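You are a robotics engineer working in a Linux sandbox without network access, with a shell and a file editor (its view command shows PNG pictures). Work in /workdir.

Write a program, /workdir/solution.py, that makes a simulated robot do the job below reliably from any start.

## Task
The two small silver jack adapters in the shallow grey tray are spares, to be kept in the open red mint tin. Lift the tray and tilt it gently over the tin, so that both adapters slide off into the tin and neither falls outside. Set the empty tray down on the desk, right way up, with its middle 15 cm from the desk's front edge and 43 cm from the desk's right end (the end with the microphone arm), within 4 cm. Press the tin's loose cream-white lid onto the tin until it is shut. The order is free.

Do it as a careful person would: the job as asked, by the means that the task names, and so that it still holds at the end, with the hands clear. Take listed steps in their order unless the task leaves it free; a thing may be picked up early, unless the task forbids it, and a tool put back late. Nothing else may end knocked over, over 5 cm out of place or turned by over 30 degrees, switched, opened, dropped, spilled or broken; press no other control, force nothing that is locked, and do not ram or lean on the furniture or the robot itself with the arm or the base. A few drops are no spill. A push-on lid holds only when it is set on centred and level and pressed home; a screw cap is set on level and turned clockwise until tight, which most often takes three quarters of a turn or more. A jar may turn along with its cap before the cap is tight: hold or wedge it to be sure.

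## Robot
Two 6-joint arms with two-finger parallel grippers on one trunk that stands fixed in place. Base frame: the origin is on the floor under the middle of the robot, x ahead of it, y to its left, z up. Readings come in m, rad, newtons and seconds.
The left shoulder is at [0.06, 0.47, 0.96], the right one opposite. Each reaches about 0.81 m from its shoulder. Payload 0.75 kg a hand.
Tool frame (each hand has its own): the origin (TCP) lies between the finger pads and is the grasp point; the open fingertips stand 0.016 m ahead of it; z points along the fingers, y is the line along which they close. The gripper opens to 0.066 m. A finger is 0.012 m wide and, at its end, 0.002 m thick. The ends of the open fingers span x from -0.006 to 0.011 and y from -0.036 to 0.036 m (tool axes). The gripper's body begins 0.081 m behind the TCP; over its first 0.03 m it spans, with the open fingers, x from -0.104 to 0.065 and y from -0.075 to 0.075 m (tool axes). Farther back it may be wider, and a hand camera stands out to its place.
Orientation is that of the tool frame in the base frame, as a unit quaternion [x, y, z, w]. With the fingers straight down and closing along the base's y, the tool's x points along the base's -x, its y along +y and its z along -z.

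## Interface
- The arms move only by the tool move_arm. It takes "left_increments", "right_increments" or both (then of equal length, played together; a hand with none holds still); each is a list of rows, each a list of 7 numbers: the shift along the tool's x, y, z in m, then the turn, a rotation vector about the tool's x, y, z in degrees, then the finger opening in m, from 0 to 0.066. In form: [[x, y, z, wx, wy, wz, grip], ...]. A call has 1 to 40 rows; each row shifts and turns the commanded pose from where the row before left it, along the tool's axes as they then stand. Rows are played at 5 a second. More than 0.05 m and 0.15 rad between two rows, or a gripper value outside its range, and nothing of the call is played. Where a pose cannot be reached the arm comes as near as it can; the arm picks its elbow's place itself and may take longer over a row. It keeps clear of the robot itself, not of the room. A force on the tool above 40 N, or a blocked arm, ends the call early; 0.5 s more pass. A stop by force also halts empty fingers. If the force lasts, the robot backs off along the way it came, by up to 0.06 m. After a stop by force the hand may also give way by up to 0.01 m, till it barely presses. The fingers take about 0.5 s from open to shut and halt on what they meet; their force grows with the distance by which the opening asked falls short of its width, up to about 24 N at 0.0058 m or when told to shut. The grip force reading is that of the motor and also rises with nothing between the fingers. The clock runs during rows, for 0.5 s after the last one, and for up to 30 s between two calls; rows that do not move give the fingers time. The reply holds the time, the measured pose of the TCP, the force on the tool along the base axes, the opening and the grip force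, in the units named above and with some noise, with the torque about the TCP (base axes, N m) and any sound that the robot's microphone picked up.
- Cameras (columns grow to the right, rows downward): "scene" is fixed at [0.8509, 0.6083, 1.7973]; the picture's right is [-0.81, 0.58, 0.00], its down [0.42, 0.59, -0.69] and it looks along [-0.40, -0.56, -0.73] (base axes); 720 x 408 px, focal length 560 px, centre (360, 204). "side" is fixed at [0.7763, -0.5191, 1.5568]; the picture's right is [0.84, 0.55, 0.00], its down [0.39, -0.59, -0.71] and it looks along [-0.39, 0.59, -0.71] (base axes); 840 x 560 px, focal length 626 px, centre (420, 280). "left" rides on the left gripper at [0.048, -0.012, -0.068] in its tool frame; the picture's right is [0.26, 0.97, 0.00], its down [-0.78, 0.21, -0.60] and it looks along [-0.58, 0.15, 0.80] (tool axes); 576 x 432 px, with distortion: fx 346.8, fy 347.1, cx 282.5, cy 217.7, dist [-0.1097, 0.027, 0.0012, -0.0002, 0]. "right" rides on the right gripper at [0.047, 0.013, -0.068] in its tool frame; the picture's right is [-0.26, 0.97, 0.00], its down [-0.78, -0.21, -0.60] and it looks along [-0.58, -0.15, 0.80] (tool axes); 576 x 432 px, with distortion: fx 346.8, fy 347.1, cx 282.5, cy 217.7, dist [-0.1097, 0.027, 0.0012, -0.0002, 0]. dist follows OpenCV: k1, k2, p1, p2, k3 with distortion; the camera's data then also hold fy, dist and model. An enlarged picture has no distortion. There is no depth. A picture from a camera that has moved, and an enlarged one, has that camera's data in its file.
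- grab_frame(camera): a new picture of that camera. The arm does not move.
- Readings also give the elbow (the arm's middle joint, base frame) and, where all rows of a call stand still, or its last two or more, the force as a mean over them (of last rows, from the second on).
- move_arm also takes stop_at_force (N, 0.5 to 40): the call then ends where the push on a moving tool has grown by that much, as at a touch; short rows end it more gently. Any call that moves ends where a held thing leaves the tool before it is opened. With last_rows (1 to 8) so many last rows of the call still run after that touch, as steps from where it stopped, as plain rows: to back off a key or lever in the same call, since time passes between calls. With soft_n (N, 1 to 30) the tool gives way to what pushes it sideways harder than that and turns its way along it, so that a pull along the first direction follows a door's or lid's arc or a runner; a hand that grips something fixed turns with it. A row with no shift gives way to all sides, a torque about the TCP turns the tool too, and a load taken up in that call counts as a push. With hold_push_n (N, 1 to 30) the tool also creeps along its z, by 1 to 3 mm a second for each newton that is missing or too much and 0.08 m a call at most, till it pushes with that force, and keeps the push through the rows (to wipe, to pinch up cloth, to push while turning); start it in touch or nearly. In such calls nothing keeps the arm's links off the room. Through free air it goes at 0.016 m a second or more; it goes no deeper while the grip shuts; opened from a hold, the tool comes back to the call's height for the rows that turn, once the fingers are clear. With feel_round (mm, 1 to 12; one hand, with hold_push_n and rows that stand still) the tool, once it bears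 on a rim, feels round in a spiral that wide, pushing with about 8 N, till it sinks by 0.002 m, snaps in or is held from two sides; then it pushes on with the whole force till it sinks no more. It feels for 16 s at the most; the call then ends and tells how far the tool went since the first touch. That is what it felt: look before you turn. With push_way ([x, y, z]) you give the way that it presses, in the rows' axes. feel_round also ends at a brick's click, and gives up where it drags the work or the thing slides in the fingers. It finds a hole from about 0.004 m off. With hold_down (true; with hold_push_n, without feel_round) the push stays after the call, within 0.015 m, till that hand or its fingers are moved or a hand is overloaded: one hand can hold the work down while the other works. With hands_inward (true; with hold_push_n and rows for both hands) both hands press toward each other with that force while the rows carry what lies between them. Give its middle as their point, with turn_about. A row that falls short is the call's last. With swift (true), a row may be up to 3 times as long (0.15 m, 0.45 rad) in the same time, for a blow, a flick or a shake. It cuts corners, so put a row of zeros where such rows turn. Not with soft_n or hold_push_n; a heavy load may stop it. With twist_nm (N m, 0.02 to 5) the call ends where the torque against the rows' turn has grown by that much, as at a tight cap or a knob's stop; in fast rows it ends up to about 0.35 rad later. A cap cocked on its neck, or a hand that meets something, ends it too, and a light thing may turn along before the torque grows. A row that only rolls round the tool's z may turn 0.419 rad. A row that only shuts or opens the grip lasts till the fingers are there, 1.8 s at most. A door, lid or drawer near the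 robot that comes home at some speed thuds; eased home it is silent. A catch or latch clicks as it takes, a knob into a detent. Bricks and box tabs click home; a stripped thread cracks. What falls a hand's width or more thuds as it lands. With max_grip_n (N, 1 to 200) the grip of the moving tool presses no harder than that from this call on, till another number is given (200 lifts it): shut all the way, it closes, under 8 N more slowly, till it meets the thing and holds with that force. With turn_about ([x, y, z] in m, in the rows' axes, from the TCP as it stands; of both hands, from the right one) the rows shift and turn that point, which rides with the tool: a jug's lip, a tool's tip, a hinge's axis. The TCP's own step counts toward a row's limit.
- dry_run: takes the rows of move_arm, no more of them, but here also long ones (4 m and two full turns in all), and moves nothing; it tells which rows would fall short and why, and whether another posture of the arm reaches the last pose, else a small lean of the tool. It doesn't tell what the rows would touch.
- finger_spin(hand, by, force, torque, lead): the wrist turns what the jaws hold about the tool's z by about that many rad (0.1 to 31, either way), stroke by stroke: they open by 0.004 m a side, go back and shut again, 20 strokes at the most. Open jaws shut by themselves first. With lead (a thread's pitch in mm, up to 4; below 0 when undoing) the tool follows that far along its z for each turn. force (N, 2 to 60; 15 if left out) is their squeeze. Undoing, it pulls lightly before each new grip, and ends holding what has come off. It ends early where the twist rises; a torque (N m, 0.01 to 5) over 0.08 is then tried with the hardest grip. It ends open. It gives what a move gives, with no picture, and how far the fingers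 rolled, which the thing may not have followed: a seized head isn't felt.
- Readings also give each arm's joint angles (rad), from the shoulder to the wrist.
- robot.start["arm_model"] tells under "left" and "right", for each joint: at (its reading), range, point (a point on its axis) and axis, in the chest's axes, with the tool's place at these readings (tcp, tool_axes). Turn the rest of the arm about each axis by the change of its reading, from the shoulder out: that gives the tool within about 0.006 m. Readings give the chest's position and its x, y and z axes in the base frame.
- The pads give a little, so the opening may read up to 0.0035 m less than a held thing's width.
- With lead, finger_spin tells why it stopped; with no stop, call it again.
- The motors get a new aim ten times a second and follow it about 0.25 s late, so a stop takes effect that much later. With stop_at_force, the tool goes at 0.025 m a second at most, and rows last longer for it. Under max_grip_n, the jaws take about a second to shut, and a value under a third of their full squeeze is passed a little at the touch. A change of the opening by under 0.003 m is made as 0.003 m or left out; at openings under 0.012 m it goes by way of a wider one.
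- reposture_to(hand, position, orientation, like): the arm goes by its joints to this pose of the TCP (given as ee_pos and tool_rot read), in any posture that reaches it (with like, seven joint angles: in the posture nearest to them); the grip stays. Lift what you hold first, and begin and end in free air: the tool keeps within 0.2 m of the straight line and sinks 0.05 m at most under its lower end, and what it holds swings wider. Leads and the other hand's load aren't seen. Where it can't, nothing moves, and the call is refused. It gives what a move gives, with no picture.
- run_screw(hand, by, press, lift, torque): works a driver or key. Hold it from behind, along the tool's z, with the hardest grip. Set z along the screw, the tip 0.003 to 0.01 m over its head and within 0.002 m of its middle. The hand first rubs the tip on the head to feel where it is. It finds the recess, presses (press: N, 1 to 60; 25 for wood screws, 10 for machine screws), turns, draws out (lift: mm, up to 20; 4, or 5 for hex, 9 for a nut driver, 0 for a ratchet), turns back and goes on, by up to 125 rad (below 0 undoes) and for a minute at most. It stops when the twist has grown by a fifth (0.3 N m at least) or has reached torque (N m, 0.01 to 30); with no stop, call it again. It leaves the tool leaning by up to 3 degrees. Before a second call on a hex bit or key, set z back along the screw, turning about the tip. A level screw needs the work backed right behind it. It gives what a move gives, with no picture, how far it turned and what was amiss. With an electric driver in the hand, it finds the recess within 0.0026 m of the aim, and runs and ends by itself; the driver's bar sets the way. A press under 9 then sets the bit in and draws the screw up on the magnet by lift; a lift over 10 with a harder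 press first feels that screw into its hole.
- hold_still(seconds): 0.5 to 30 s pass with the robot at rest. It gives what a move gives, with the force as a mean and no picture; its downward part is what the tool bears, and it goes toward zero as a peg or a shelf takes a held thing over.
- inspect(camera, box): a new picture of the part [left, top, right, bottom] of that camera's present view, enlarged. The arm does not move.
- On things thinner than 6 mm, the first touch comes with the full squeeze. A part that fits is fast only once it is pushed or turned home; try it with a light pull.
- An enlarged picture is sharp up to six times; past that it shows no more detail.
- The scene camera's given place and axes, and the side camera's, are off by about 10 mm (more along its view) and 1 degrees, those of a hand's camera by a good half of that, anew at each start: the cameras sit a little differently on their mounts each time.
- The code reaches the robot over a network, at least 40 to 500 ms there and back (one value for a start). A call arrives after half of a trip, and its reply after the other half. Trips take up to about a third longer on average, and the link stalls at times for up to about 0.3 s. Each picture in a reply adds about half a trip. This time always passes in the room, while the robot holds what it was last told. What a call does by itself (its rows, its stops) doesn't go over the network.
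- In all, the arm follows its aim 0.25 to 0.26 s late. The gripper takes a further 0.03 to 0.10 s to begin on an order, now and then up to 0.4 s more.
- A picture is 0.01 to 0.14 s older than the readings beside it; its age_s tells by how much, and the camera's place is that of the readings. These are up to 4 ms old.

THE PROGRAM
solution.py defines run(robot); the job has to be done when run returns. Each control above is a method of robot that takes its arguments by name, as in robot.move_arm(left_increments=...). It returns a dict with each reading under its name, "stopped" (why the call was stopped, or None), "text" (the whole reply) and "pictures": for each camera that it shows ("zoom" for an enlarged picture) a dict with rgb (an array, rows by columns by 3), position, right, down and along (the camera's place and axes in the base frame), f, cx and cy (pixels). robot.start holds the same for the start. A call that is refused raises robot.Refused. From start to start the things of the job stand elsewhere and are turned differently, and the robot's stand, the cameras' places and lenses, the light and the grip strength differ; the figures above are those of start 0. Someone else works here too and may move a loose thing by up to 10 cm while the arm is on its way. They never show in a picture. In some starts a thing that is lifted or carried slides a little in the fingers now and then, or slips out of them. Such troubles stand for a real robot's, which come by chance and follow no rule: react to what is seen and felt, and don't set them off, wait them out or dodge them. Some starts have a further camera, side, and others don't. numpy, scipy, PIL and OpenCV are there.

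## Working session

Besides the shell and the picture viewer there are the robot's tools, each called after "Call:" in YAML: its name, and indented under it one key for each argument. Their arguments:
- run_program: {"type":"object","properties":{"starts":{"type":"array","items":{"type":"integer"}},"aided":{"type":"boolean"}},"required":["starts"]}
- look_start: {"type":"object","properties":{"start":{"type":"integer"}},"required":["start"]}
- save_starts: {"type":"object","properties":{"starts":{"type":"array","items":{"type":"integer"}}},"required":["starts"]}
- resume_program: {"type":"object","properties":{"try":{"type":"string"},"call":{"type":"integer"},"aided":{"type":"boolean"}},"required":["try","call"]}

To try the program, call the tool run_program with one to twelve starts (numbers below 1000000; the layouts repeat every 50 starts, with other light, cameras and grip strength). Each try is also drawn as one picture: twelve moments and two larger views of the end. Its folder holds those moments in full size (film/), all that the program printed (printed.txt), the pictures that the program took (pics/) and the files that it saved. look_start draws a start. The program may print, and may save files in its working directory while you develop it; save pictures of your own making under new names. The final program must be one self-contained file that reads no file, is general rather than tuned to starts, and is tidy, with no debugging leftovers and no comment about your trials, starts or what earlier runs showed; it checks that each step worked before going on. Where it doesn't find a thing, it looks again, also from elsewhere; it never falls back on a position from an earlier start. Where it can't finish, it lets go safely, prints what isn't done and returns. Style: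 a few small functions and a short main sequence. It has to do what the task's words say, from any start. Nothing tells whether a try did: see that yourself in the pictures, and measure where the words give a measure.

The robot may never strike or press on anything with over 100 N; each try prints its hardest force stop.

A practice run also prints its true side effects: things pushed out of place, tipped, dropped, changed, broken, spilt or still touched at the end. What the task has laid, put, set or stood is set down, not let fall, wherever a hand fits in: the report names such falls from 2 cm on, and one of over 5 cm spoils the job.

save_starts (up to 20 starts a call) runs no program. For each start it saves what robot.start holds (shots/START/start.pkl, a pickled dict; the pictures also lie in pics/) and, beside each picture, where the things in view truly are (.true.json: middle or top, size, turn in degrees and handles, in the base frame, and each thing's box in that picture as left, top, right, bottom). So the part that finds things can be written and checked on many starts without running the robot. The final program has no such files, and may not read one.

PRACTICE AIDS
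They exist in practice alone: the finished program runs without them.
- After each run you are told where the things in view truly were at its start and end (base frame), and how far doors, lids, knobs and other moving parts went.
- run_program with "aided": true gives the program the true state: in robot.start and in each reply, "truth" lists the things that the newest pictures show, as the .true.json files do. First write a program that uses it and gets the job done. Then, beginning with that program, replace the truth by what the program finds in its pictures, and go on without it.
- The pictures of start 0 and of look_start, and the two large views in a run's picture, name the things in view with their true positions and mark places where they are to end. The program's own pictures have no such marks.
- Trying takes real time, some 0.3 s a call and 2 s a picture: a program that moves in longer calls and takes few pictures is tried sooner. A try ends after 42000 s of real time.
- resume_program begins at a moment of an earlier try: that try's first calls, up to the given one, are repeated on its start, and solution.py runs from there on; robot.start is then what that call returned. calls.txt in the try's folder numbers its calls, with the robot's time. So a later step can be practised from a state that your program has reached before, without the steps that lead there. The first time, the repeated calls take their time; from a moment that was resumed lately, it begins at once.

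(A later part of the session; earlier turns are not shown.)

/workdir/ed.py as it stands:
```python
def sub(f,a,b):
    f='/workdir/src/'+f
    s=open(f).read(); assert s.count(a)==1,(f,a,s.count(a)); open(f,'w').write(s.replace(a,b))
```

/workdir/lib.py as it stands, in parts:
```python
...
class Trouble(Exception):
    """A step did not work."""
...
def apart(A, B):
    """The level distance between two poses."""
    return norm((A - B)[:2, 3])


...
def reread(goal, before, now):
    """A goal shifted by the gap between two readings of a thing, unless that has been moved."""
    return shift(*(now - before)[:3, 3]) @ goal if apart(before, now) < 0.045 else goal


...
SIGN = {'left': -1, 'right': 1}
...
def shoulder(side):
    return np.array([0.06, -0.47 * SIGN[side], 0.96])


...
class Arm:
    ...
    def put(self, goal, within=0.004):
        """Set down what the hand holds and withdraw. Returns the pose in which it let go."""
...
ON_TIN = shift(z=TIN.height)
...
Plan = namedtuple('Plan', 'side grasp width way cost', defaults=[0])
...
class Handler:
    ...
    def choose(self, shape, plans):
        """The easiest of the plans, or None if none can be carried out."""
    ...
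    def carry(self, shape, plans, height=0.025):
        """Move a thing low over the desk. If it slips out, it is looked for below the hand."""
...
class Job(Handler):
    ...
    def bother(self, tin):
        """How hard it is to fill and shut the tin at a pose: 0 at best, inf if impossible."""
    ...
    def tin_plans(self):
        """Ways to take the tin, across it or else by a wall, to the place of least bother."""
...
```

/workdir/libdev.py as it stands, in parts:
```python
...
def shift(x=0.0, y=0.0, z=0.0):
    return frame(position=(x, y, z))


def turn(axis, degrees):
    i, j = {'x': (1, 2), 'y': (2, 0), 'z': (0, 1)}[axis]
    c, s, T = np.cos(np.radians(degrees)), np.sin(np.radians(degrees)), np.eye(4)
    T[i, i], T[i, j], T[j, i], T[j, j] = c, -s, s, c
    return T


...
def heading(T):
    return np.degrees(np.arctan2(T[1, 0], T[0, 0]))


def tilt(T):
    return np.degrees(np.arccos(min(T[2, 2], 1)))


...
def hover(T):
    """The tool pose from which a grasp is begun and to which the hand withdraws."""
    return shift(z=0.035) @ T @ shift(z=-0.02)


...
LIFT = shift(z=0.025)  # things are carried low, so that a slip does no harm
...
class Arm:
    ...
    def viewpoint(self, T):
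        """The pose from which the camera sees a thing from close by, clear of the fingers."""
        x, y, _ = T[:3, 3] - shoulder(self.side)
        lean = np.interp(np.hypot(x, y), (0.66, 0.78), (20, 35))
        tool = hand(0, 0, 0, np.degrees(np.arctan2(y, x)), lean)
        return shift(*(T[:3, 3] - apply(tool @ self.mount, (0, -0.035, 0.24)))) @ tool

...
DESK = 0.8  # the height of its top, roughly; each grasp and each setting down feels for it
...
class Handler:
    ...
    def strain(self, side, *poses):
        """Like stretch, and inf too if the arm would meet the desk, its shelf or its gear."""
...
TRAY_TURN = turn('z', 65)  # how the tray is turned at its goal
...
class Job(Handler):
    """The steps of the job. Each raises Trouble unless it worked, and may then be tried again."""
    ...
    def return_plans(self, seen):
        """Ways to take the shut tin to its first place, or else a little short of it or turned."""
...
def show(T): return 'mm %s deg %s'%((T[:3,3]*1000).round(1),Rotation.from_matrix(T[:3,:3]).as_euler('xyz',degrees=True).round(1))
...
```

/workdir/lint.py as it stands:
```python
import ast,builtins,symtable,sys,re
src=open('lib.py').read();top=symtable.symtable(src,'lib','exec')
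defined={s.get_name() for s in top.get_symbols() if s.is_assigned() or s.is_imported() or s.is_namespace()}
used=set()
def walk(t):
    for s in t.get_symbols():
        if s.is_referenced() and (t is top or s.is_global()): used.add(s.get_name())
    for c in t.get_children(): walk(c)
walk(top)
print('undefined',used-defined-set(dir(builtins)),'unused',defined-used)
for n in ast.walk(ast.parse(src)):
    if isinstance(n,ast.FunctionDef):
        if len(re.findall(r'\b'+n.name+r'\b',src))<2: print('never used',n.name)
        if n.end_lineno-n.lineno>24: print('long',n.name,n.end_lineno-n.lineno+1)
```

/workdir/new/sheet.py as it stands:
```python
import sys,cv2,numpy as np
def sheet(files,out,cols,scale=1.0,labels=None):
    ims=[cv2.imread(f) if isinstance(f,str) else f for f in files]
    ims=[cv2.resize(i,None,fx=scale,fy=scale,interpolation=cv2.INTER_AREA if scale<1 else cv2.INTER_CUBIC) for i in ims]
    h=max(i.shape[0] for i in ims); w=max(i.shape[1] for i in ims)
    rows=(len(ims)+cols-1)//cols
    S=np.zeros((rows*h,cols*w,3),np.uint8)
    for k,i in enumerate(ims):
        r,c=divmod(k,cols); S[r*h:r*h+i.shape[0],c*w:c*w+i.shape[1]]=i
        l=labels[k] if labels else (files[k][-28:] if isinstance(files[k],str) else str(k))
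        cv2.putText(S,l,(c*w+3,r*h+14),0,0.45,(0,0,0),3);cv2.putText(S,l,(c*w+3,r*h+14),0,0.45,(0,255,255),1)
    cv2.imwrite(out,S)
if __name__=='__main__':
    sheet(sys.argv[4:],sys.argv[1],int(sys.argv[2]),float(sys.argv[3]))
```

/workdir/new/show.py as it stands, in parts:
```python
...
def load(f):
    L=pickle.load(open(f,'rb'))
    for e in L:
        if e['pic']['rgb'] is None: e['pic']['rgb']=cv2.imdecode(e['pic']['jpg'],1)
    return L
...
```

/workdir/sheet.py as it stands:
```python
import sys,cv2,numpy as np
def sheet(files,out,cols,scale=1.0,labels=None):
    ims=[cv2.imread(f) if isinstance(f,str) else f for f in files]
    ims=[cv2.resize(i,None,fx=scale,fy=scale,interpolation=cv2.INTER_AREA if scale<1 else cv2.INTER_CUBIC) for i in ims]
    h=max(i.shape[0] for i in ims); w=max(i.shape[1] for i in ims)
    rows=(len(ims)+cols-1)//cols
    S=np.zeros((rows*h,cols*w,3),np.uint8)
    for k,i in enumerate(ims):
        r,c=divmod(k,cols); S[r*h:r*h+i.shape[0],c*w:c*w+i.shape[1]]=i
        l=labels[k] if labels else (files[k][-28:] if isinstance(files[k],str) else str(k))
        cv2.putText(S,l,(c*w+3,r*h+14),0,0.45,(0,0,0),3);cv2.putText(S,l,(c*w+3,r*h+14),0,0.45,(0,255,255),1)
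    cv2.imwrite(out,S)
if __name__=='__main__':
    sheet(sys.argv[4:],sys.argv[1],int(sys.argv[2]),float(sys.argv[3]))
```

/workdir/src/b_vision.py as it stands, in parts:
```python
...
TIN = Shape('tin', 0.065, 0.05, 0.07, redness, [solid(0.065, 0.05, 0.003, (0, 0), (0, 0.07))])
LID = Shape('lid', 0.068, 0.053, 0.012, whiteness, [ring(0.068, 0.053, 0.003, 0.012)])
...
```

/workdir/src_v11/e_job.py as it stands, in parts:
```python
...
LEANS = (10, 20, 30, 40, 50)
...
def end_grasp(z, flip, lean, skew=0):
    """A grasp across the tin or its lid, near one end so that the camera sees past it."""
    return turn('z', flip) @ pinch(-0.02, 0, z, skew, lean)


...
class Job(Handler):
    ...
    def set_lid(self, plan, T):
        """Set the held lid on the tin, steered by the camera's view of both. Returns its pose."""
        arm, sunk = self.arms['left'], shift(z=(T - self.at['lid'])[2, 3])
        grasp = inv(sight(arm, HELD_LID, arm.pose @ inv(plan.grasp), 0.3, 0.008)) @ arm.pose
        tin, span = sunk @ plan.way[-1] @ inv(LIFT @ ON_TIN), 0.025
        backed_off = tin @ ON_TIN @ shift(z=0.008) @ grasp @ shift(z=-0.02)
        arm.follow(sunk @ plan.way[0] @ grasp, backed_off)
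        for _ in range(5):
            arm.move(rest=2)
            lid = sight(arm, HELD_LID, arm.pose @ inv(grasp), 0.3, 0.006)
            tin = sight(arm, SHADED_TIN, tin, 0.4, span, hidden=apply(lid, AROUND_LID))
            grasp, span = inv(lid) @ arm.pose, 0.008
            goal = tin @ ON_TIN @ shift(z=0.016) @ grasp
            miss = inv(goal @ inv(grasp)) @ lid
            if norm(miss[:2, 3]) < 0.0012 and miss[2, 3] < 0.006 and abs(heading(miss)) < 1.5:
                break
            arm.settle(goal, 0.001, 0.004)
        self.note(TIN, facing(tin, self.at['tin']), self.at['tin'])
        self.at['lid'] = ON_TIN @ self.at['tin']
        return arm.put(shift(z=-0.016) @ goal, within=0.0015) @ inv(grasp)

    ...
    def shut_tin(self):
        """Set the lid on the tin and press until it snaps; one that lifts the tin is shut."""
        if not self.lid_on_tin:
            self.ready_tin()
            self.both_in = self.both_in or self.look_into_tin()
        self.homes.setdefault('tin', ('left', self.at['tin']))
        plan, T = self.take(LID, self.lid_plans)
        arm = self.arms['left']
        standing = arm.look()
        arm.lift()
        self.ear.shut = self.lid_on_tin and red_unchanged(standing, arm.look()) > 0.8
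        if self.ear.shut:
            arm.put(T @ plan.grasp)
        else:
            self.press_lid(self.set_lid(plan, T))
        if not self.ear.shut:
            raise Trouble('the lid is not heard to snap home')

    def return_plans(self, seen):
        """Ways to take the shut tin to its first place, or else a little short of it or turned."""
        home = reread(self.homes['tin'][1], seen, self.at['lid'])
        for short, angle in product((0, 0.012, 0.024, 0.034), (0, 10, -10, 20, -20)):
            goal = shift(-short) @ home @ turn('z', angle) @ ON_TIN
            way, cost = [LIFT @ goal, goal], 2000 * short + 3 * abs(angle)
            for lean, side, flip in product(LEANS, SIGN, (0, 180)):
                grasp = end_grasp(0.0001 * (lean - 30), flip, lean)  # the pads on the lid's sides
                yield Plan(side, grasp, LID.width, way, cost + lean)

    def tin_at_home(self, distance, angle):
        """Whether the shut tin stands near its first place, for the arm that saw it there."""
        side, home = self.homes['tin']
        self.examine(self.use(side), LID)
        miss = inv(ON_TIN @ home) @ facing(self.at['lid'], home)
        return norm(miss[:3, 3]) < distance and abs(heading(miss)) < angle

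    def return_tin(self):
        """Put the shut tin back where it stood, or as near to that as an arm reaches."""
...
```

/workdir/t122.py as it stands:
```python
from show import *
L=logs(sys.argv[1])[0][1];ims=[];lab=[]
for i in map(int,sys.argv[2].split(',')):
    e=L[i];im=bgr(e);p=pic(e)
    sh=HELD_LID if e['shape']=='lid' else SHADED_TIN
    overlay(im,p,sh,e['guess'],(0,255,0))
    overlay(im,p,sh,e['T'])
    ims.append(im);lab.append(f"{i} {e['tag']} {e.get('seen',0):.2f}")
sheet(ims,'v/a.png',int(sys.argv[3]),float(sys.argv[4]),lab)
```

```bash
cd /workdir && for d in runs/06[0-3]_*; do awk -v n=${d#runs/} '/took lid left/{l=$6} /set_lid lid/{a=$0} /set_lid tin/{b=$0;split(a,x," ");split(b,y," ")} /touch left/{t=$4} /LIDON/{print n,"lean",l,$3,"touch",t,"E",x[10],y[10]}' $d/trace.txt; done | awk '{printf "%s | ", $0; if (NR%2==0) print ""}'; echo; awk '$1>=273 && $1<=306' runs/063_start135/trace.txt | cut -c1-150; awk '$1>=283 && $1<=306' runs/063_start135/moves.txt | cut -c1-200
```

```text
060_start101 lean 20 0,0,70/0,0,-3 touch 1,-0,2 E 2,-2,-4/3 -2,0,-6/0 | 060_start102 lean 20 -0,0,71/0,0,2 touch 1,-1,2 E 0,-0,6/0 -3,-4,6/2 | 
060_start103 lean 20 0,0,71/0,0,-0 touch 0,-1,2 E -1,-5,-6/-0 0,-5,-6/0 | 060_start104 lean 30 0,-1,71/0,0,2 touch 1,0,1 E -5,-10,-5/-5 -1,-10,-6/-5 | 
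060_start105 lean 20 -0,1,71/0,0,-2 touch 1,-1,1 E 0,1,-7/-1 -1,2,-7/-1 | 060_start106 lean 20 1,-1,71/0,0,4 touch 0,-1,2 E -1,-2,-8/-2 1,1,-10/-1 | 
060_start108 lean 20 0,0,71/0,0,-1 touch 0,-1,3 E -0,-6,-2/1 0,-6,-3/1 | 060_start109 lean 20 0,-1,71/0,0,-1 touch 1,-1,3 E 0,0,-3/3 -3,1,-5/3 | 
060_start110 lean 20 -0,-0,71/0,0,-0 touch 0,-1,3 E 3,2,6/1 -3,-1,5/1 | 060_start111 lean 20 0,0,71/0,0,-2 touch 1,-2,2 E -3,1,-11/-9 -0,5,-12/-9 | 
060_start86 lean 20 -0,1,71/0,0,-1 touch 1,-2,4 E -1,-6,-5/2 -0,-6,-6/2 | 061_start100 lean 20 -1,-0,71/0,0,2 touch -0,-1,4 E 1,-2,1/-1 1,-6,-2/-0 | 
061_start112 lean 20 -1,1,70/0,0,-1 touch 1,-2,0 E 2,4,-3/-1 -1,4,-3/0 | 061_start113 lean 20 -0,-0,71/0,0,-0 touch 0,-1,4 E -0,-2,-5/0 -2,-1,-8/0 | 
061_start114 lean 20 -0,0,71/0,0,-1 touch 0,-1,2 E 1,-6,1/2 1,-9,1/2 | 061_start115 lean 20 0,0,71/0,0,-3 touch -0,-1,2 E 0,-2,3/-0 -3,-2,3/-3 | 
061_start117 lean 30 -0,0,71/0,0,1 touch -1,-0,1 E -2,-10,-5/2 1,-9,-6/2 | 061_start118 lean 20 -1,-0,71/0,0,-2 touch 2,-2,3 E 2,-4,4/3 -1,-7,3/4 | 
061_start119 lean 30 0,0,71/0,0,-1 touch 1,-1,2 E -4,-9,-6/-2 -0,-9,-7/-2 | 061_start120 lean 20 0,0,71/0,0,-0 touch 1,-0,5 E 0,-4,-3/-1 -1,-5,-7/0 | 
061_start121 lean 20 -0,0,71/0,0,-0 touch 0,-1,5 E 0,-8,-1/4 -0,-8,-5/5 | 061_start122 lean 20 0,0,71/0,0,-1 touch 1,-1,0 E -0,-0,-6/0 -0,1,-5/1 | 
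062_start117 lean 30 0,0,71/0,0,0 touch 0,0,2 E -2,-10,-5/3 0,-8,-6/2 | 062_start123 lean 20 -2,-0,70/0,0,-1 touch 1,-1,0 E -1,-3,-7/-4 -0,-3,-6/-4 | 
062_start124 lean 20 0,-1,71/0,0,-1 touch 1,-1,2 E 2,-2,-3/0 0,-0,-4/0 | 062_start125 lean 30 -17,-13,70/0,0,-3 touch 2,-1,23 E -0,-13,3/-1 13,-40,-19/-2 | 
062_start125 lean 50 9,-2,70/0,0,-1 touch 1,-1,-0 E -0,-17,1/0 6,-8,0/-0 | 062_start125 lean 50 10,1,70/0,0,-0 touch 0,-1,1 E -1,-19,-0/1 5,-9,-1/0 | 
062_start125 lean 50 7,0,70/0,0,-1 touch 0,-1,0 E -2,-18,1/0 5,-11,0/0 | 062_start125 lean 50 9,-0,70/0,0,0 touch -1,-1,-0 E -2,-18,1/0 4,-11,1/1 | 
062_start125 lean 50 -0,0,71/0,0,-1 touch 0,-1,1 E 1,-9,1/0 5,-12,1/0 | 062_start126 lean 20 1,0,71/0,0,0 touch 1,-1,4 E -0,-4,-5/0 0,-3,-8/-0 | 
062_start127 lean 20 -0,0,71/0,0,-1 touch -0,-1,2 E 1,-2,1/1 0,-3,0/1 | 062_start128 lean 20 -0,0,71/0,0,-0 touch 1,-1,1 E 3,-0,3/2 -1,-2,2/2 | 
062_start129 lean 20 0,0,71/0,0,3 touch 1,-1,0 E -3,-10,-3/-4 2,-9,-2/-4 | 062_start130 lean 20 -3,-0,70/0,0,0 touch 0,-2,5 E -0,-9,0/4 -0,-11,-4/4 | 
062_start130 lean 30 0,0,71/0,0,0 touch 1,-1,2 E 1,-9,1/3 1,-10,0/4 | 062_start131 lean 20 0,0,71/0,0,1 touch -1,-1,3 E 1,-5,2/6 -2,-7,0/6 | 
062_start132 lean 20 0,0,70/0,0,1 touch 1,0,1 E 2,-0,9/6 -2,-4,8/7 | 062_start133 lean 20 0,0,70/0,0,-1 touch 1,-2,3 E 3,3,-3/-0 -1,5,-6/-1 | 
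063_start125 lean 30 -3,-1,70/0,0,0 touch 2,-1,1 E 0,-10,4/-2 3,-14,1/-2 | 063_start125 lean 40 -3,1,70/0,0,-1 touch 0,-1,1 E 1,-10,2/-0 5,-11,1/-1 | 
063_start135 lean 20 -3,-0,70/0,0,-0 touch 1,-2,2 E 1,-2,-1/1 -0,-2,-2/1 | 063_start135 lean 10 0,0,70/0,0,2 touch 0,-1,-1 E 0,-2,-1/1 -1,-2,-1/1 | 
063_start136 lean 20 0,0,71/0,0,-0 touch 0,-1,1 E -1,-5,-5/2 -0,-4,-5/2 | 063_start137 lean 20 0,-0,71/0,0,2 touch 1,-2,3 E -0,-6,0/-2 0,-8,-1/-2 | 
063_start138 lean 20 0,0,71/0,0,0 touch 0,-0,1 E 1,3,-4/-4 -0,4,-4/-4 | 063_start150 lean 20 0,-0,70/0,0,2 touch 0,-2,-0 E 1,-2,-1/-1 -0,-3,-0/-0 | 
063_start151 lean 20 -0,0,71/0,0,1 touch -0,-1,3 E 1,-1,-3/3 -2,-1,-4/3 | 063_start152 lean 20 0,-1,71/0,0,-2 touch -1,-1,2 E -2,0,6/0 -5,-2,5/0 | 
063_start153 lean 20 0,0,71/0,0,-0 touch 1,-1,-5 E -1,-4,-6/0 -0,-4,-6/1 | 063_start154 lean 30 2,2,70/0,0,0 touch 0,-2,1 E -5,-10,-5/-4 -1,-9,-6/-4 | 
063_start155 lean 20 0,0,71/0,0,-1 touch -0,-2,1 E 1,2,-6/-1 0,2,-7/-1 | 
273 grip left 0.0522
273 took lid left lean 20 to 413,46,895/0,0,-92
277 #74 set_lid lid 0.69 499,99,821/-1,-0,-90 G 0,2,1 E 1,-3,-0/0
281 #75 set_lid lid 0.73 413,53,899/0,-0,-92 G -0,0,-0 E 1,-2,-1/1
282 #76 set_lid tin 0.78 409,46,797/-1,1,-92 G -3,-0,-2 E -0,-2,-3/1
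286 #77 set_lid lid 0.70 410,43,883/-1,1,-92 G 0,0,0 E 1,-2,-1/0
287 #78 set_lid tin 0.82 409,46,799/-1,1,-92 G -0,-0,2 E -0,-2,-1/1
292 #79 set_lid lid 0.71 410,45,886/-1,1,-92 G -0,0,-0 E 1,-2,-1/1
293 #80 set_lid tin 0.80 409,45,798/-1,1,-92 G -0,-0,-1 E -0,-2,-2/1
301 touch left 1,-2,2 7
305 LIDON -3,-0,70/0,0,-0
283 l nudge<settle<set_lid pose 410.2,66.9,904.3 cmd-pose 1,-2,-4 F [-14, 15, -2] q [43, 30, 0, 78, 17, 59, -55] lag [-0.2, 0.7, -0.6, 0.3, -0.0, -0.2] w 0.052
284 l nudge<settle<set_lid pose 411.0,65.0,904.5 cmd-pose 1,-2,-4 F [-9, 10, 1] q [44, 31, 0, 78, 17, 59, -55] lag [-0.1, 0.7, -0.3, 0.2, -0.3, 0.0] w 0.052
285 l set_lid<g<shut_tin pose 411.1,64.8,904.6 cmd-pose 1,-1,-4 F [-8, 9, 1] q [44, 31, 0, 78, 17, 59, -55] lag [-0.1, 0.7, -0.4, 0.1, -0.1, 0.1] w 0.052
288 l nudge<settle<set_lid pose 411.7,65.5,905.4 cmd-pose 1,1,15 F [15, -14, -3] q [43, 31, 0, 78, 18, 59, -56] lag [0.2, -1.9, 0.5, 0.0, -0.1, 0.2] w 0.052
289 l nudge<settle<set_lid pose 411.9,65.6,906.7 cmd-pose 0,2,14 F [16, -16, -3] q [43, 30, 0, 78, 18, 59, -56] lag [0.2, -1.9, 0.7, 0.1, -0.1, 0.2] w 0.052
290 l nudge<settle<set_lid pose 411.2,66.7,907.1 cmd-pose 1,2,13 F [16, -17, -2] q [43, 30, 0, 78, 18, 59, -56] lag [0.2, -1.8, 0.7, 0.1, -0.2, 0.2] w 0.052
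291 l set_lid<g<shut_tin pose 411.0,67.0,907.2 cmd-pose 1,2,13 F [17, -15, -1] q [43, 30, 0, 78, 18, 59, -56] lag [0.2, -1.7, 0.6, 0.1, -0.2, 0.2] w 0.052
294 l nudge<sink<touch_down pose 410.0,66.9,902.7 cmd-pose -1,1,-7 F [-4, 4, 2] q [43, 30, 0, 79, 18, 59, -56] lag [-0.1, 0.8, -0.1, 0.5, 0.2, -0.3] w 0.052
295 l nudge<sink<touch_down pose 409.7,67.1,897.1 cmd-pose 2,-1,-4 F [-13, 13, 0] q [43, 31, 0, 79, 18, 59, -56] lag [-0.0, 0.6, -0.3, 0.1, -0.6, -0.1] w 0.052
296 l nudge<sink<touch_down pose 411.7,63.6,895.7 cmd-pose -1,3,-10 F [3, -2, 6] q [43, 31, 0, 79, 18, 58, -56] lag [0.1, 0.7, 0.7, 0.1, -0.5, 0.4] w 0.052
297 l nudge<sink<touch_down pose 411.0,64.8,892.2 cmd-pose -1,4,-10 F [5, -5, 8] q [43, 32, 0, 79, 18, 57, -57] lag [0.1, 0.6, 0.9, 0.5, -0.6, 0.0] w 0.052
298 l nudge<sink<touch_down pose 411.0,64.8,891.2 cmd-pose -1,5,-13 F [7, -6, 11] q [43, 32, 0, 79, 18, 57, -56] lag [0.1, 0.8, 1.1, 0.7, -0.8, 0.2] w 0.052
299 l nudge<sink<touch_down pose 411.5,64.7,890.1 cmd-pose -1,7,-16 F [4, -4, 12] q [43, 31, 0, 80, 19, 56, -56] lag [0.1, 1.1, 0.9, 0.9, -0.3, 0.5] w 0.052
300 l nudge<sink<touch_down pose 412.1,64.4,890.7 cmd-pose 1,5,-14 F [-14, 12, 6] q [43, 32, 0, 79, 18, 57, -57] lag [0.1, 1.3, 0.3, 1.0, -0.4, 0.2] w 0.052
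301 l touch_down<g<put pose 412.4,64.4,890.5 cmd-pose 1,3,-9 F [-2, 4, 7] q [43, 32, 0, 79, 18, 57, -57] lag [0.2, 0.8, 0.3, 0.4, -0.2, 0.5] w 0.052
302 l set_fingers<put<set_lid pose 412.5,64.4,890.5 cmd-pose 0,3,-9 F [2, -2, 0] q [43, 32, 0, 79, 18, 57, -57] lag [0.1, 0.8, 0.3, 0.4, -0.2, 0.4] w 0.066
303 l nudge<settle<put pose 411.3,67.1,918.7 cmd-pose 4,-2,19 F [-2, 2, -9] q [43, 30, 0, 77, 17, 61, -55] lag [0.0, -1.5, -1.0, 0.3, 0.2, -0.1] w 0.066
304 l put<set_lid<g pose 408.7,73.1,927.3 cmd-pose 4,-2,17 F [-3, 2, -9] q [43, 29, 0, 76, 17, 64, -55] lag [0.1, -1.3, -0.9, 0.3, 0.2, -0.2] w 0.066
306 l set_fingers<press_lid<shut_tin pose 409.3,72.8,930.3 cmd-pose 3,-1,14 F [-4, 3, -8] q [43, 29, 0, 76, 17, 65, -55] lag [0.1, -1.2, -0.4, 0.1, -0.3, 0.0] w 0.0
```

```bash
cd /workdir && cat > t129.py <<'E'
from libdev import *
import sys
from show import logs
class R:
    Refused=Exception
    start=pickle.load(open(sorted(__import__('glob').glob('shots/*/start.pkl'))[0],'rb'))
def job(xd,yd):
    j=Job(R);j.front=shift(xd-.18,yd-.29+.115,DESK)@np.eye(4);j.goal=shift(xd-.03,yd-.29,DESK)@TRAY_TURN
    j.front=shift(*j.goal[:3,3])@shift(-.15,.115)
    j.at={'tray':j.goal,'lid':shift(xd-.02,yd+.11,DESK)@turn('z',90)}
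    return j
if __name__=='__main__':
    j=job(.52,.04);home=shift(.634,.087,DESK)@turn('z',23)
    j.homes['tin']=('left',home);j.at['lid']=shift(.428,0,DESK+.07)@turn('z',85)
    T=j.at['lid']
    from collections import Counter
    c=Counter()
    for p in j.return_plans(T):
        poses=[P@p.grasp for P in(T,LIFT@T,*p.way)]
        a=j.strain(p.side,j.arms[p.side].viewpoint(T),hover(poses[0]),*poses[:2]);b=j.strain(p.side,*poses[2:]);ab=j.strain(p.side,*poses)
        c[p.side,round(heading(poses[0]@turn('y',180))),round(180-tilt(p.grasp)),np.isfinite(a),np.isfinite(b),np.isfinite(ab)]+=1
    for k in sorted(c): print(k,c[k])
E
python3 t129.py
```

```text
('left', -95, 10, np.True_, np.False_, np.False_) 20
('left', -95, 20, np.True_, np.False_, np.False_) 20
('left', -95, 30, np.True_, np.False_, np.False_) 20
('left', -95, 40, np.True_, np.False_, np.False_) 20
('left', -95, 50, np.True_, np.False_, np.False_) 20
('left', 85, 10, np.False_, np.False_, np.False_) 20
('left', 85, 20, np.False_, np.False_, np.False_) 20
('left', 85, 30, np.False_, np.False_, np.False_) 18
('left', 85, 30, np.False_, np.True_, np.False_) 2
('left', 85, 40, np.False_, np.False_, np.False_) 14
('left', 85, 40, np.False_, np.True_, np.False_) 6
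('left', 85, 50, np.False_, np.False_, np.False_) 12
('left', 85, 50, np.False_, np.True_, np.False_) 8
('right', -95, 10, np.False_, np.False_, np.False_) 20
('right', -95, 20, np.False_, np.False_, np.False_) 20
('right', -95, 30, np.False_, np.False_, np.False_) 20
('right', -95, 40, np.False_, np.False_, np.False_) 20
('right', -95, 50, np.False_, np.False_, np.False_) 20
('right', 85, 10, np.True_, np.False_, np.False_) 20
('right', 85, 20, np.True_, np.False_, np.False_) 20
('right', 85, 30, np.True_, np.False_, np.False_) 20
('right', 85, 40, np.True_, np.False_, np.False_) 20
('right', 85, 50, np.True_, np.False_, np.False_) 20
```

```bash
cd /workdir && cat > t130.py <<'E'
from t129 import *
from multiprocessing import Pool
def case(seed):
    r=np.random.default_rng(seed)
    xd,yd=r.choice([.42,.47,.52]),r.choice([-.01,.04,.09]);j=job(xd,yd)
    while True:
        p=np.array([xd+r.uniform(-.12,.13),yd+r.uniform(-.04,.06)]);a=r.uniform(0,6.28);p=p+r.uniform(.05,.1)*np.array([np.cos(a),np.sin(a)])
        home=shift(*p,DESK)@turn('z',r.uniform(-180,180))
        if apart(home,j.at['lid'])>.075 and -.14<p[0]-xd<.135 and apart(home,j.goal)>.13: break
    j.at['tin']=home
    if j.bother(home)<25: work=home;f='stay'
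    else:
        plan=j.choose(TIN,j.tin_plans())
        if plan is None: return seed,xd,yd,p,heading(home),'nofwd',None,None
        work=plan.way[-1];f=plan.side
    j.homes['tin']=('left',home);j.at['lid']=ON_TIN@work;steps=[]
    for k in range(4):
        pl=j.choose(LID,j.return_plans(j.at['lid']))
        if pl is None: steps.append('X');break
        miss=inv(ON_TIN@home)@pl.way[-1];j.at['lid']=pl.way[-1]
        ok=norm(miss[:3,3])<.04 and abs(heading(miss))<25
        steps.append(pl.side[0]+('+' if ok else '.'))
        if ok: break
    return seed,xd,yd,p,heading(home),f,round(heading(inv(work)@home)),''.join(steps)
if __name__=='__main__':
    with Pool(2) as P: R=P.map(case,range(300))
    from collections import Counter
    print(Counter((r[5]=='nofwd',r[7]) for r in R))
    for r in R:
        if r[7] is None or r[7][-1]!='+': print(r[0],r[1],r[2],r[3].round(3),round(r[4]),*r[5:])
E
time python3 t130.py
```

```text
Counter({(False, 'l+'): 197, (False, 'r+'): 102, (False, 'X'): 1})
100 0.52 0.09 [0.644 0.105] 35 left -50 X
real	0m35.891s
user	1m6.654s
sys	0m0.782s
```

```bash
cd /workdir && sed -i 's/xd,yd=r.choice(\[.42,.47,.52\])/xd,yd=r.choice([.52])/; s/-.14<p\[0\]-xd<.135/.08<p[0]-xd<.16/' t130.py && time python3 t130.py; cat runs/063_start151/trace.txt | awk '$1>=92 && $1<=125' | cut -c1-140;  awk '$1>=102 && $1<=108' runs/063_start151/moves.txt | cut -c1-200
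```

```text
Counter({(False, 'l+'): 176, (False, 'r+'): 84, (False, 'X'): 26, (True, None): 14})
8 0.52 0.09 [ 0.669 -0.009] -39 nofwd None None
15 0.52 0.09 [0.679 0.106] -127 left -32 X
18 0.52 0.09 [0.665 0.127] 23 left -62 X
20 0.52 0.09 [0.611 0.169] 41 left -44 X
31 0.52 0.04 [0.664 0.139] -143 left -48 X
39 0.52 0.09 [0.625 0.162] 38 left -47 X
50 0.52 0.09 [0.669 0.094] 53 left -32 X
58 0.52 0.04 [0.644 0.113] -129 left -34 X
59 0.52 0.09 [0.62  0.147] -125 left -30 X
61 0.52 0.04 [0.679 0.174] 61 left -24 X
63 0.52 0.04 [0.635 0.093] -121 left -26 X
84 0.52 0.04 [0.671 0.034] 85 nofwd None None
88 0.52 0.04 [ 0.674 -0.029] 121 nofwd None None
100 0.52 0.09 [0.644 0.105] 35 left -50 X
101 0.52 -0.01 [ 0.678 -0.024] 110 nofwd None None
105 0.52 -0.01 [ 0.657 -0.095] -27 right 68 X
109 0.52 0.04 [0.665 0.003] -80 nofwd None None
122 0.52 0.09 [0.673 0.004] -168 nofwd None None
131 0.52 0.04 [0.63  0.131] -154 left -59 X
132 0.52 0.09 [0.669 0.062] 40 left -45 X
141 0.52 0.04 [0.625 0.14 ] 40 left -45 X
147 0.52 -0.01 [0.677 0.033] -76 nofwd None None
153 0.52 0.09 [0.626 0.173] -131 left -36 X
158 0.52 0.04 [0.666 0.078] 72 left -13 X
192 0.52 0.09 [0.633 0.106] 54 left -31 X
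196 0.52 -0.01 [0.678 0.028] 41 nofwd None None
206 0.52 0.04 [0.678 0.078] -106 left -11 X
225 0.52 0.09 [0.672 0.075] 31 left -54 X
233 0.52 -0.01 [ 0.643 -0.058] 170 nofwd None None
245 0.52 0.09 [0.619 0.136] -131 left -36 X
252 0.52 0.09 [0.661 0.1  ] -146 left -51 X
256 0.52 0.04 [0.667 0.011] -170 nofwd None None
266 0.52 0.04 [ 0.655 -0.001] 83 nofwd None None
269 0.52 0.09 [0.678 0.155] -115 left -20 X
273 0.52 -0.01 [ 0.672 -0.054] 113 right 28 X
274 0.52 0.04 [0.651 0.078] 60 left -25 X
280 0.52 0.04 [0.658 0.008] -169 nofwd None None
286 0.52 -0.01 [0.611 0.121] -121 left -26 X
289 0.52 0.04 [ 0.665 -0.003] 90 nofwd None None
291 0.52 -0.01 [ 0.654 -0.023] -34 nofwd None None
92 #25 examine tin 0.92 634,87,793/1,-1,-157 G -12,-1,-7 E 7,2,-7/3
94 #26 take tin 0.92 624,79,796/-1,3,22 G -10,-8,3 E -2,-6,-4/2
97 #27 close_in tin 0.89 623,82,796/-0,3,22 G -1,3,0 E -2,-3,-4/2
104 grip left 0.0018
104 took tin left lean 40 to 430,-0,800/0,0,85
117 touch left 2,-1,1 6
123 #28 examine tin 0.97 432,-1,793/-1,-1,-96 G -4,5,-7 E 8,2,-7/4
102 l nudge<settle<close_in pose 596.4,73.3,864.1 cmd-pose 1,-1,2 F [-22, 12, 0] q [29, 54, 0, 50, 35, 51, -54] lag [-0.2, 0.0, -0.4, 0.7, -0.2, -0.4] w 0.03
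103 l nudge<settle<close_in pose 597.0,71.3,866.4 cmd-pose 4,-2,24 F [8, -3, -5] q [29, 54, 0, 50, 35, 51, -54] lag [-0.1, -2.0, -0.3, 0.4, -0.2, 0.1] w 0.03
104 l set_fingers<grip<g pose 597.6,70.7,870.1 cmd-pose 3,-1,21 F [-7, 3, 0] q [29, 54, 0, 49, 35, 51, -54] lag [-0.1, -2.0, 0.3, 0.4, -0.7, 0.3] w 0.0018
105 l nudge<settle<lift pose 596.2,71.2,888.4 cmd-pose 3,-2,31 F [0, -1, -9] q [29, 53, 0, 47, 33, 54, -51] lag [-0.0, -2.3, -0.6, 0.2, 0.2, 0.3] w 0.0042
106 l nudge<settle<lift pose 596.9,70.2,895.3 cmd-pose 3,-2,31 F [4, -2, -7] q [29, 52, 0, 47, 33, 54, -51] lag [-0.0, -2.4, -0.5, 0.1, -0.0, 0.2] w 0.0018
107 l lift<carry<ready_tin pose 597.0,70.1,895.9 cmd-pose 3,-2,30 F [4, -2, -7] q [29, 52, 0, 47, 33, 54, -51] lag [-0.0, -2.3, -0.6, 0.1, 0.1, 0.2] w 0.0018
108 l nudge<follow<carry pose 430.8,-29.6,917.8 cmd-pose 0,-1,-2 F [-10, 20, 0] q [62, 42, 0, 61, -36, 56, 72] lag [-0.1, 0.4, -0.5, 0.1, 0.3, -0.0] w 0.0018
real	2m7.367s
user	4m1.388s
sys	0m0.773s
```

```bash
cd /workdir && cat > e1.py <<'E'
from ed import sub
sub('e_job.py','''        """Ways to take the shut tin to its first place, or else a little short of it or turned."""
        home = reread(self.homes['tin'][1], seen, self.at['lid'])
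        for short, angle in product((0, 0.012, 0.024, 0.034), (0, 10, -10, 20, -20)):
            goal = shift(-short) @ home @ turn('z', angle) @ ON_TIN
            way, cost = [LIFT @ goal, goal], 2000 * short + 3 * abs(angle)
            for lean, side, flip in product(LEANS, SIGN, (0, 180)):
                grasp = end_grasp(0.0001 * (lean - 30), flip, lean)  # the pads on the lid's sides
                yield Plan(side, grasp, LID.width, way, cost + lean)
''','''        """Ways to take the shut tin to its first place, or else a little short of it or turned.

        Failing those, the tin is only turned the way it stood, so that it can be grasped anew.
        """
        home = ON_TIN @ reread(self.homes['tin'][1], seen, self.at['lid'])
        swing = heading(inv(self.at['lid']) @ home)
        for side, lean, flip in product(SIGN, LEANS, (0, 180)):
            grasp = end_grasp(0.0001 * (lean - 30), flip, lean)  # the pads on the lid's sides
            inward = (shoulder(side) - home[:3, 3])[:2]
            goals = [(shift(*short * inward / norm(inward)) @ home @ turn('z', angle),
                      2000 * short + 3 * abs(angle))
                     for short in (0, 0.012, 0.024, 0.034) for angle in (0, 10, -10, 20, -20)]
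            goals += [(self.at['lid'] @ turn('z', swing / parts), 250 * parts)
                      for parts in (1, 2) if abs(swing) > 25 * parts]
            for goal, cost in goals:
                yield Plan(side, grasp, LID.width, [LIFT @ goal, goal], cost + lean)
''')
sub('e_job.py','''        if not self.ear.shut:
            self.shut_tin()
        if not self.tin_at_home(0.02, 12):
            self.carry(LID, partial(self.return_plans, self.at['lid']))
            if not (self.ear.shut and self.tin_at_home(0.042, 25)):
                raise Trouble('the tin is not back in its place with its lid shut')
''','''        for limits in ((0.02, 12), (0.042, 25), (0.042, 25), (0.048, 28)):
            if not self.ear.shut:
                self.shut_tin()
            if self.tin_at_home(*limits):
                return
            self.carry(LID, partial(self.return_plans, self.at['lid']))
        raise Trouble('the tin does not get back to its place')
''')
sub('e_job.py','''        return arm.put(shift(z=-0.016) @ goal, within=0.0015) @ inv(grasp)''',
'''        goal = shift(0, 0.001, -0.016) @ goal  # the arm creeps outward as it sinks
        return arm.put(goal, within=0.0015) @ inv(grasp)''')
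E
python3 e1.py; ./mk.sh log; python3 lint.py; time python3 t130.py
```

```text
undefined set() unused {'run'}
long fit 27
Counter({(False, 'l+'): 173, (False, 'r+'): 85, (False, 'r.X'): 19, (True, None): 14, (False, 'X'): 5, (False, 'r.l+'): 2, (False, 'l.X'): 2})
8 0.52 0.09 [ 0.669 -0.009] -39 nofwd None None
15 0.52 0.09 [0.679 0.106] -127 left -32 r.X
20 0.52 0.09 [0.611 0.169] 41 left -44 r.X
31 0.52 0.04 [0.664 0.139] -143 left -48 r.X
35 0.52 -0.01 [0.653 0.099] 72 left -13 X
39 0.52 0.09 [0.625 0.162] 38 left -47 r.X
50 0.52 0.09 [0.669 0.094] 53 left -32 r.X
58 0.52 0.04 [0.644 0.113] -129 left -34 r.X
59 0.52 0.09 [0.62  0.147] -125 left -30 r.X
61 0.52 0.04 [0.679 0.174] 61 left -24 X
63 0.52 0.04 [0.635 0.093] -121 left -26 r.X
84 0.52 0.04 [0.671 0.034] 85 nofwd None None
88 0.52 0.04 [ 0.674 -0.029] 121 nofwd None None
100 0.52 0.09 [0.644 0.105] 35 left -50 r.X
101 0.52 -0.01 [ 0.678 -0.024] 110 nofwd None None
105 0.52 -0.01 [ 0.657 -0.095] -27 right 68 l.X
109 0.52 0.04 [0.665 0.003] -80 nofwd None None
122 0.52 0.09 [0.673 0.004] -168 nofwd None None
131 0.52 0.04 [0.63  0.131] -154 left -59 r.X
132 0.52 0.09 [0.669 0.062] 40 left -45 r.X
141 0.52 0.04 [0.625 0.14 ] 40 left -45 r.X
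147 0.52 -0.01 [0.677 0.033] -76 nofwd None None
153 0.52 0.09 [0.626 0.173] -131 left -36 r.X
158 0.52 0.04 [0.666 0.078] 72 left -13 X
192 0.52 0.09 [0.633 0.106] 54 left -31 r.X
196 0.52 -0.01 [0.678 0.028] 41 nofwd None None
206 0.52 0.04 [0.678 0.078] -106 left -11 X
225 0.52 0.09 [0.672 0.075] 31 left -54 r.X
233 0.52 -0.01 [ 0.643 -0.058] 170 nofwd None None
245 0.52 0.09 [0.619 0.136] -131 left -36 r.X
252 0.52 0.09 [0.661 0.1  ] -146 left -51 r.X
256 0.52 0.04 [0.667 0.011] -170 nofwd None None
266 0.52 0.04 [ 0.655 -0.001] 83 nofwd None None
269 0.52 0.09 [0.678 0.155] -115 left -20 X
273 0.52 -0.01 [ 0.672 -0.054] 113 right 28 l.X
274 0.52 0.04 [0.651 0.078] 60 left -25 r.X
280 0.52 0.04 [0.658 0.008] -169 nofwd None None
286 0.52 -0.01 [0.611 0.121] -121 left -26 r.X
289 0.52 0.04 [ 0.665 -0.003] 90 nofwd None None
291 0.52 -0.01 [ 0.654 -0.023] -34 nofwd None None
real	2m12.867s
user	4m12.438s
sys	0m0.792s
```

```bash
cd /workdir && cat > t131.py <<'E'
from t129 import *
for h in (19,23,26):
    j=job(.52,.04);home=shift(.634,.087,DESK)@turn('z',h)
    j.homes['tin']=('left',home);j.at['lid']=shift(.428,0,DESK+.07)@turn('z',85)
    for k in range(3):
        pl=j.choose(LID,j.return_plans(j.at['lid']))
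        if pl is None: print('X');break
        print(h,pl.side,round(180-tilt(pl.grasp)),show(pl.way[-1]),pl.cost);j.at['lid']=pl.way[-1]
        if apart(home,j.at['lid'])<.04: break
E
python3 t131.py
```

```text
19 right 20 mm [428.   0. 870.] deg [ 0.  0. 19.] 270
19 left 50 mm [634.  87. 870.] deg [0. 0. 9.] 80
23 right 20 mm [428.   0. 870.] deg [ 0.  0. 23.] 270
23 left 50 mm [634.  87. 870.] deg [ 0.  0. 13.] 80
26 right 50 mm [609.6  63.3 870. ] deg [ 0.  0. 36.] 148.0
```

```bash
cd /workdir && awk '$1>=365 && $1<=400' runs/063_start138/trace.txt | cut -c1-150; echo; awk '$1>=330 && $1<=404' runs/063_start153/trace.txt | cut -c1-150; python3 t122.py 063_start138 $(awk '$1>=369 && $1<=378 && /set_lid (lid|tin)/{printf "%s%s",s,substr($2,2);s=","}' runs/063_start138/trace.txt) 3 0.8
```

```text
368 touch left -0,-0,1 4
369 grip left 0.0518
369 took lid left lean 20 to 421,-14,895/0,0,-91
373 #79 set_lid lid 0.76 401,162,828/2,-3,86 G -0,-2,0 E 5,10,2/-3
378 #80 set_lid lid 0.30 422,-11,899/-2,1,-90 G 0,-4,-5 E 2,-3,-5/-5
378 set_lid TROUBLE the lid is not seen where it should be
392 touch left -1,1,3 9
400 #81 examine tin 0.99 421,-14,789/1,2,-90 G 0,3,-11 E 2,3,-11/-3

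330 ==== STEP shut_tin True [('tin', '430,6,800', 88), ('lid', '430,6,870', -92)]
333 #67 examine lid 0.96 433,4,867/-1,-1,88 G 6,-3,-3 E 3,-2,-3/-0
336 #68 examine lid 0.96 433,4,867/-1,-1,88 G 6,-3,-3 E 3,-2,-3/-0
338 #69 take lid 0.89 430,2,862/1,0,-92 G -2,-3,-4 E 0,-4,-8/-0
344 #70 close_in lid 0.77 430,1,862/1,-0,-92 G -0,-1,0 E -0,-5,-8/0
349 grip left 0.0509
349 took lid left lean 20 to 357,44,870/0,0,-29
358 touch left 2,-1,17 17
360 ANCHOR left 338,55,888 0,-0,1 move
366 #71 examine lid 0.95 298,78,867/-3,3,163 G 1,0,-3 E 2,-2,-3/1
367 #72 below True
370 #73 examine lid 0.91 300,76,866/-1,1,163 G 5,-1,-4 E 4,-3,-4/1
374 #74 examine lid 0.92 300,76,866/-1,1,163 G 3,-3,-4 E 4,-3,-4/1
377 #75 examine lid 0.92 300,76,866/-1,1,163 G 3,-3,-4 E 4,-3,-4/1
379 #76 take lid 0.82 301,75,865/1,-2,-18 G 1,-1,-2 E 5,-4,-5/0
383 #77 close_in lid 0.75 300,75,865/1,-2,-18 G -1,-0,0 E 4,-4,-5/0
389 grip left 0.0509
389 took lid left lean 10 to 357,44,870/0,0,-29
397 touch left 2,-1,0 21
404 #78 examine lid 0.96 360,44,865/-2,2,151 G 6,-3,-5 E 5,-3,-5/1
404 ==== STEP return_tin True [('tin', '355,47,800', 150), ('lid', '355,47,870', -30)]
```

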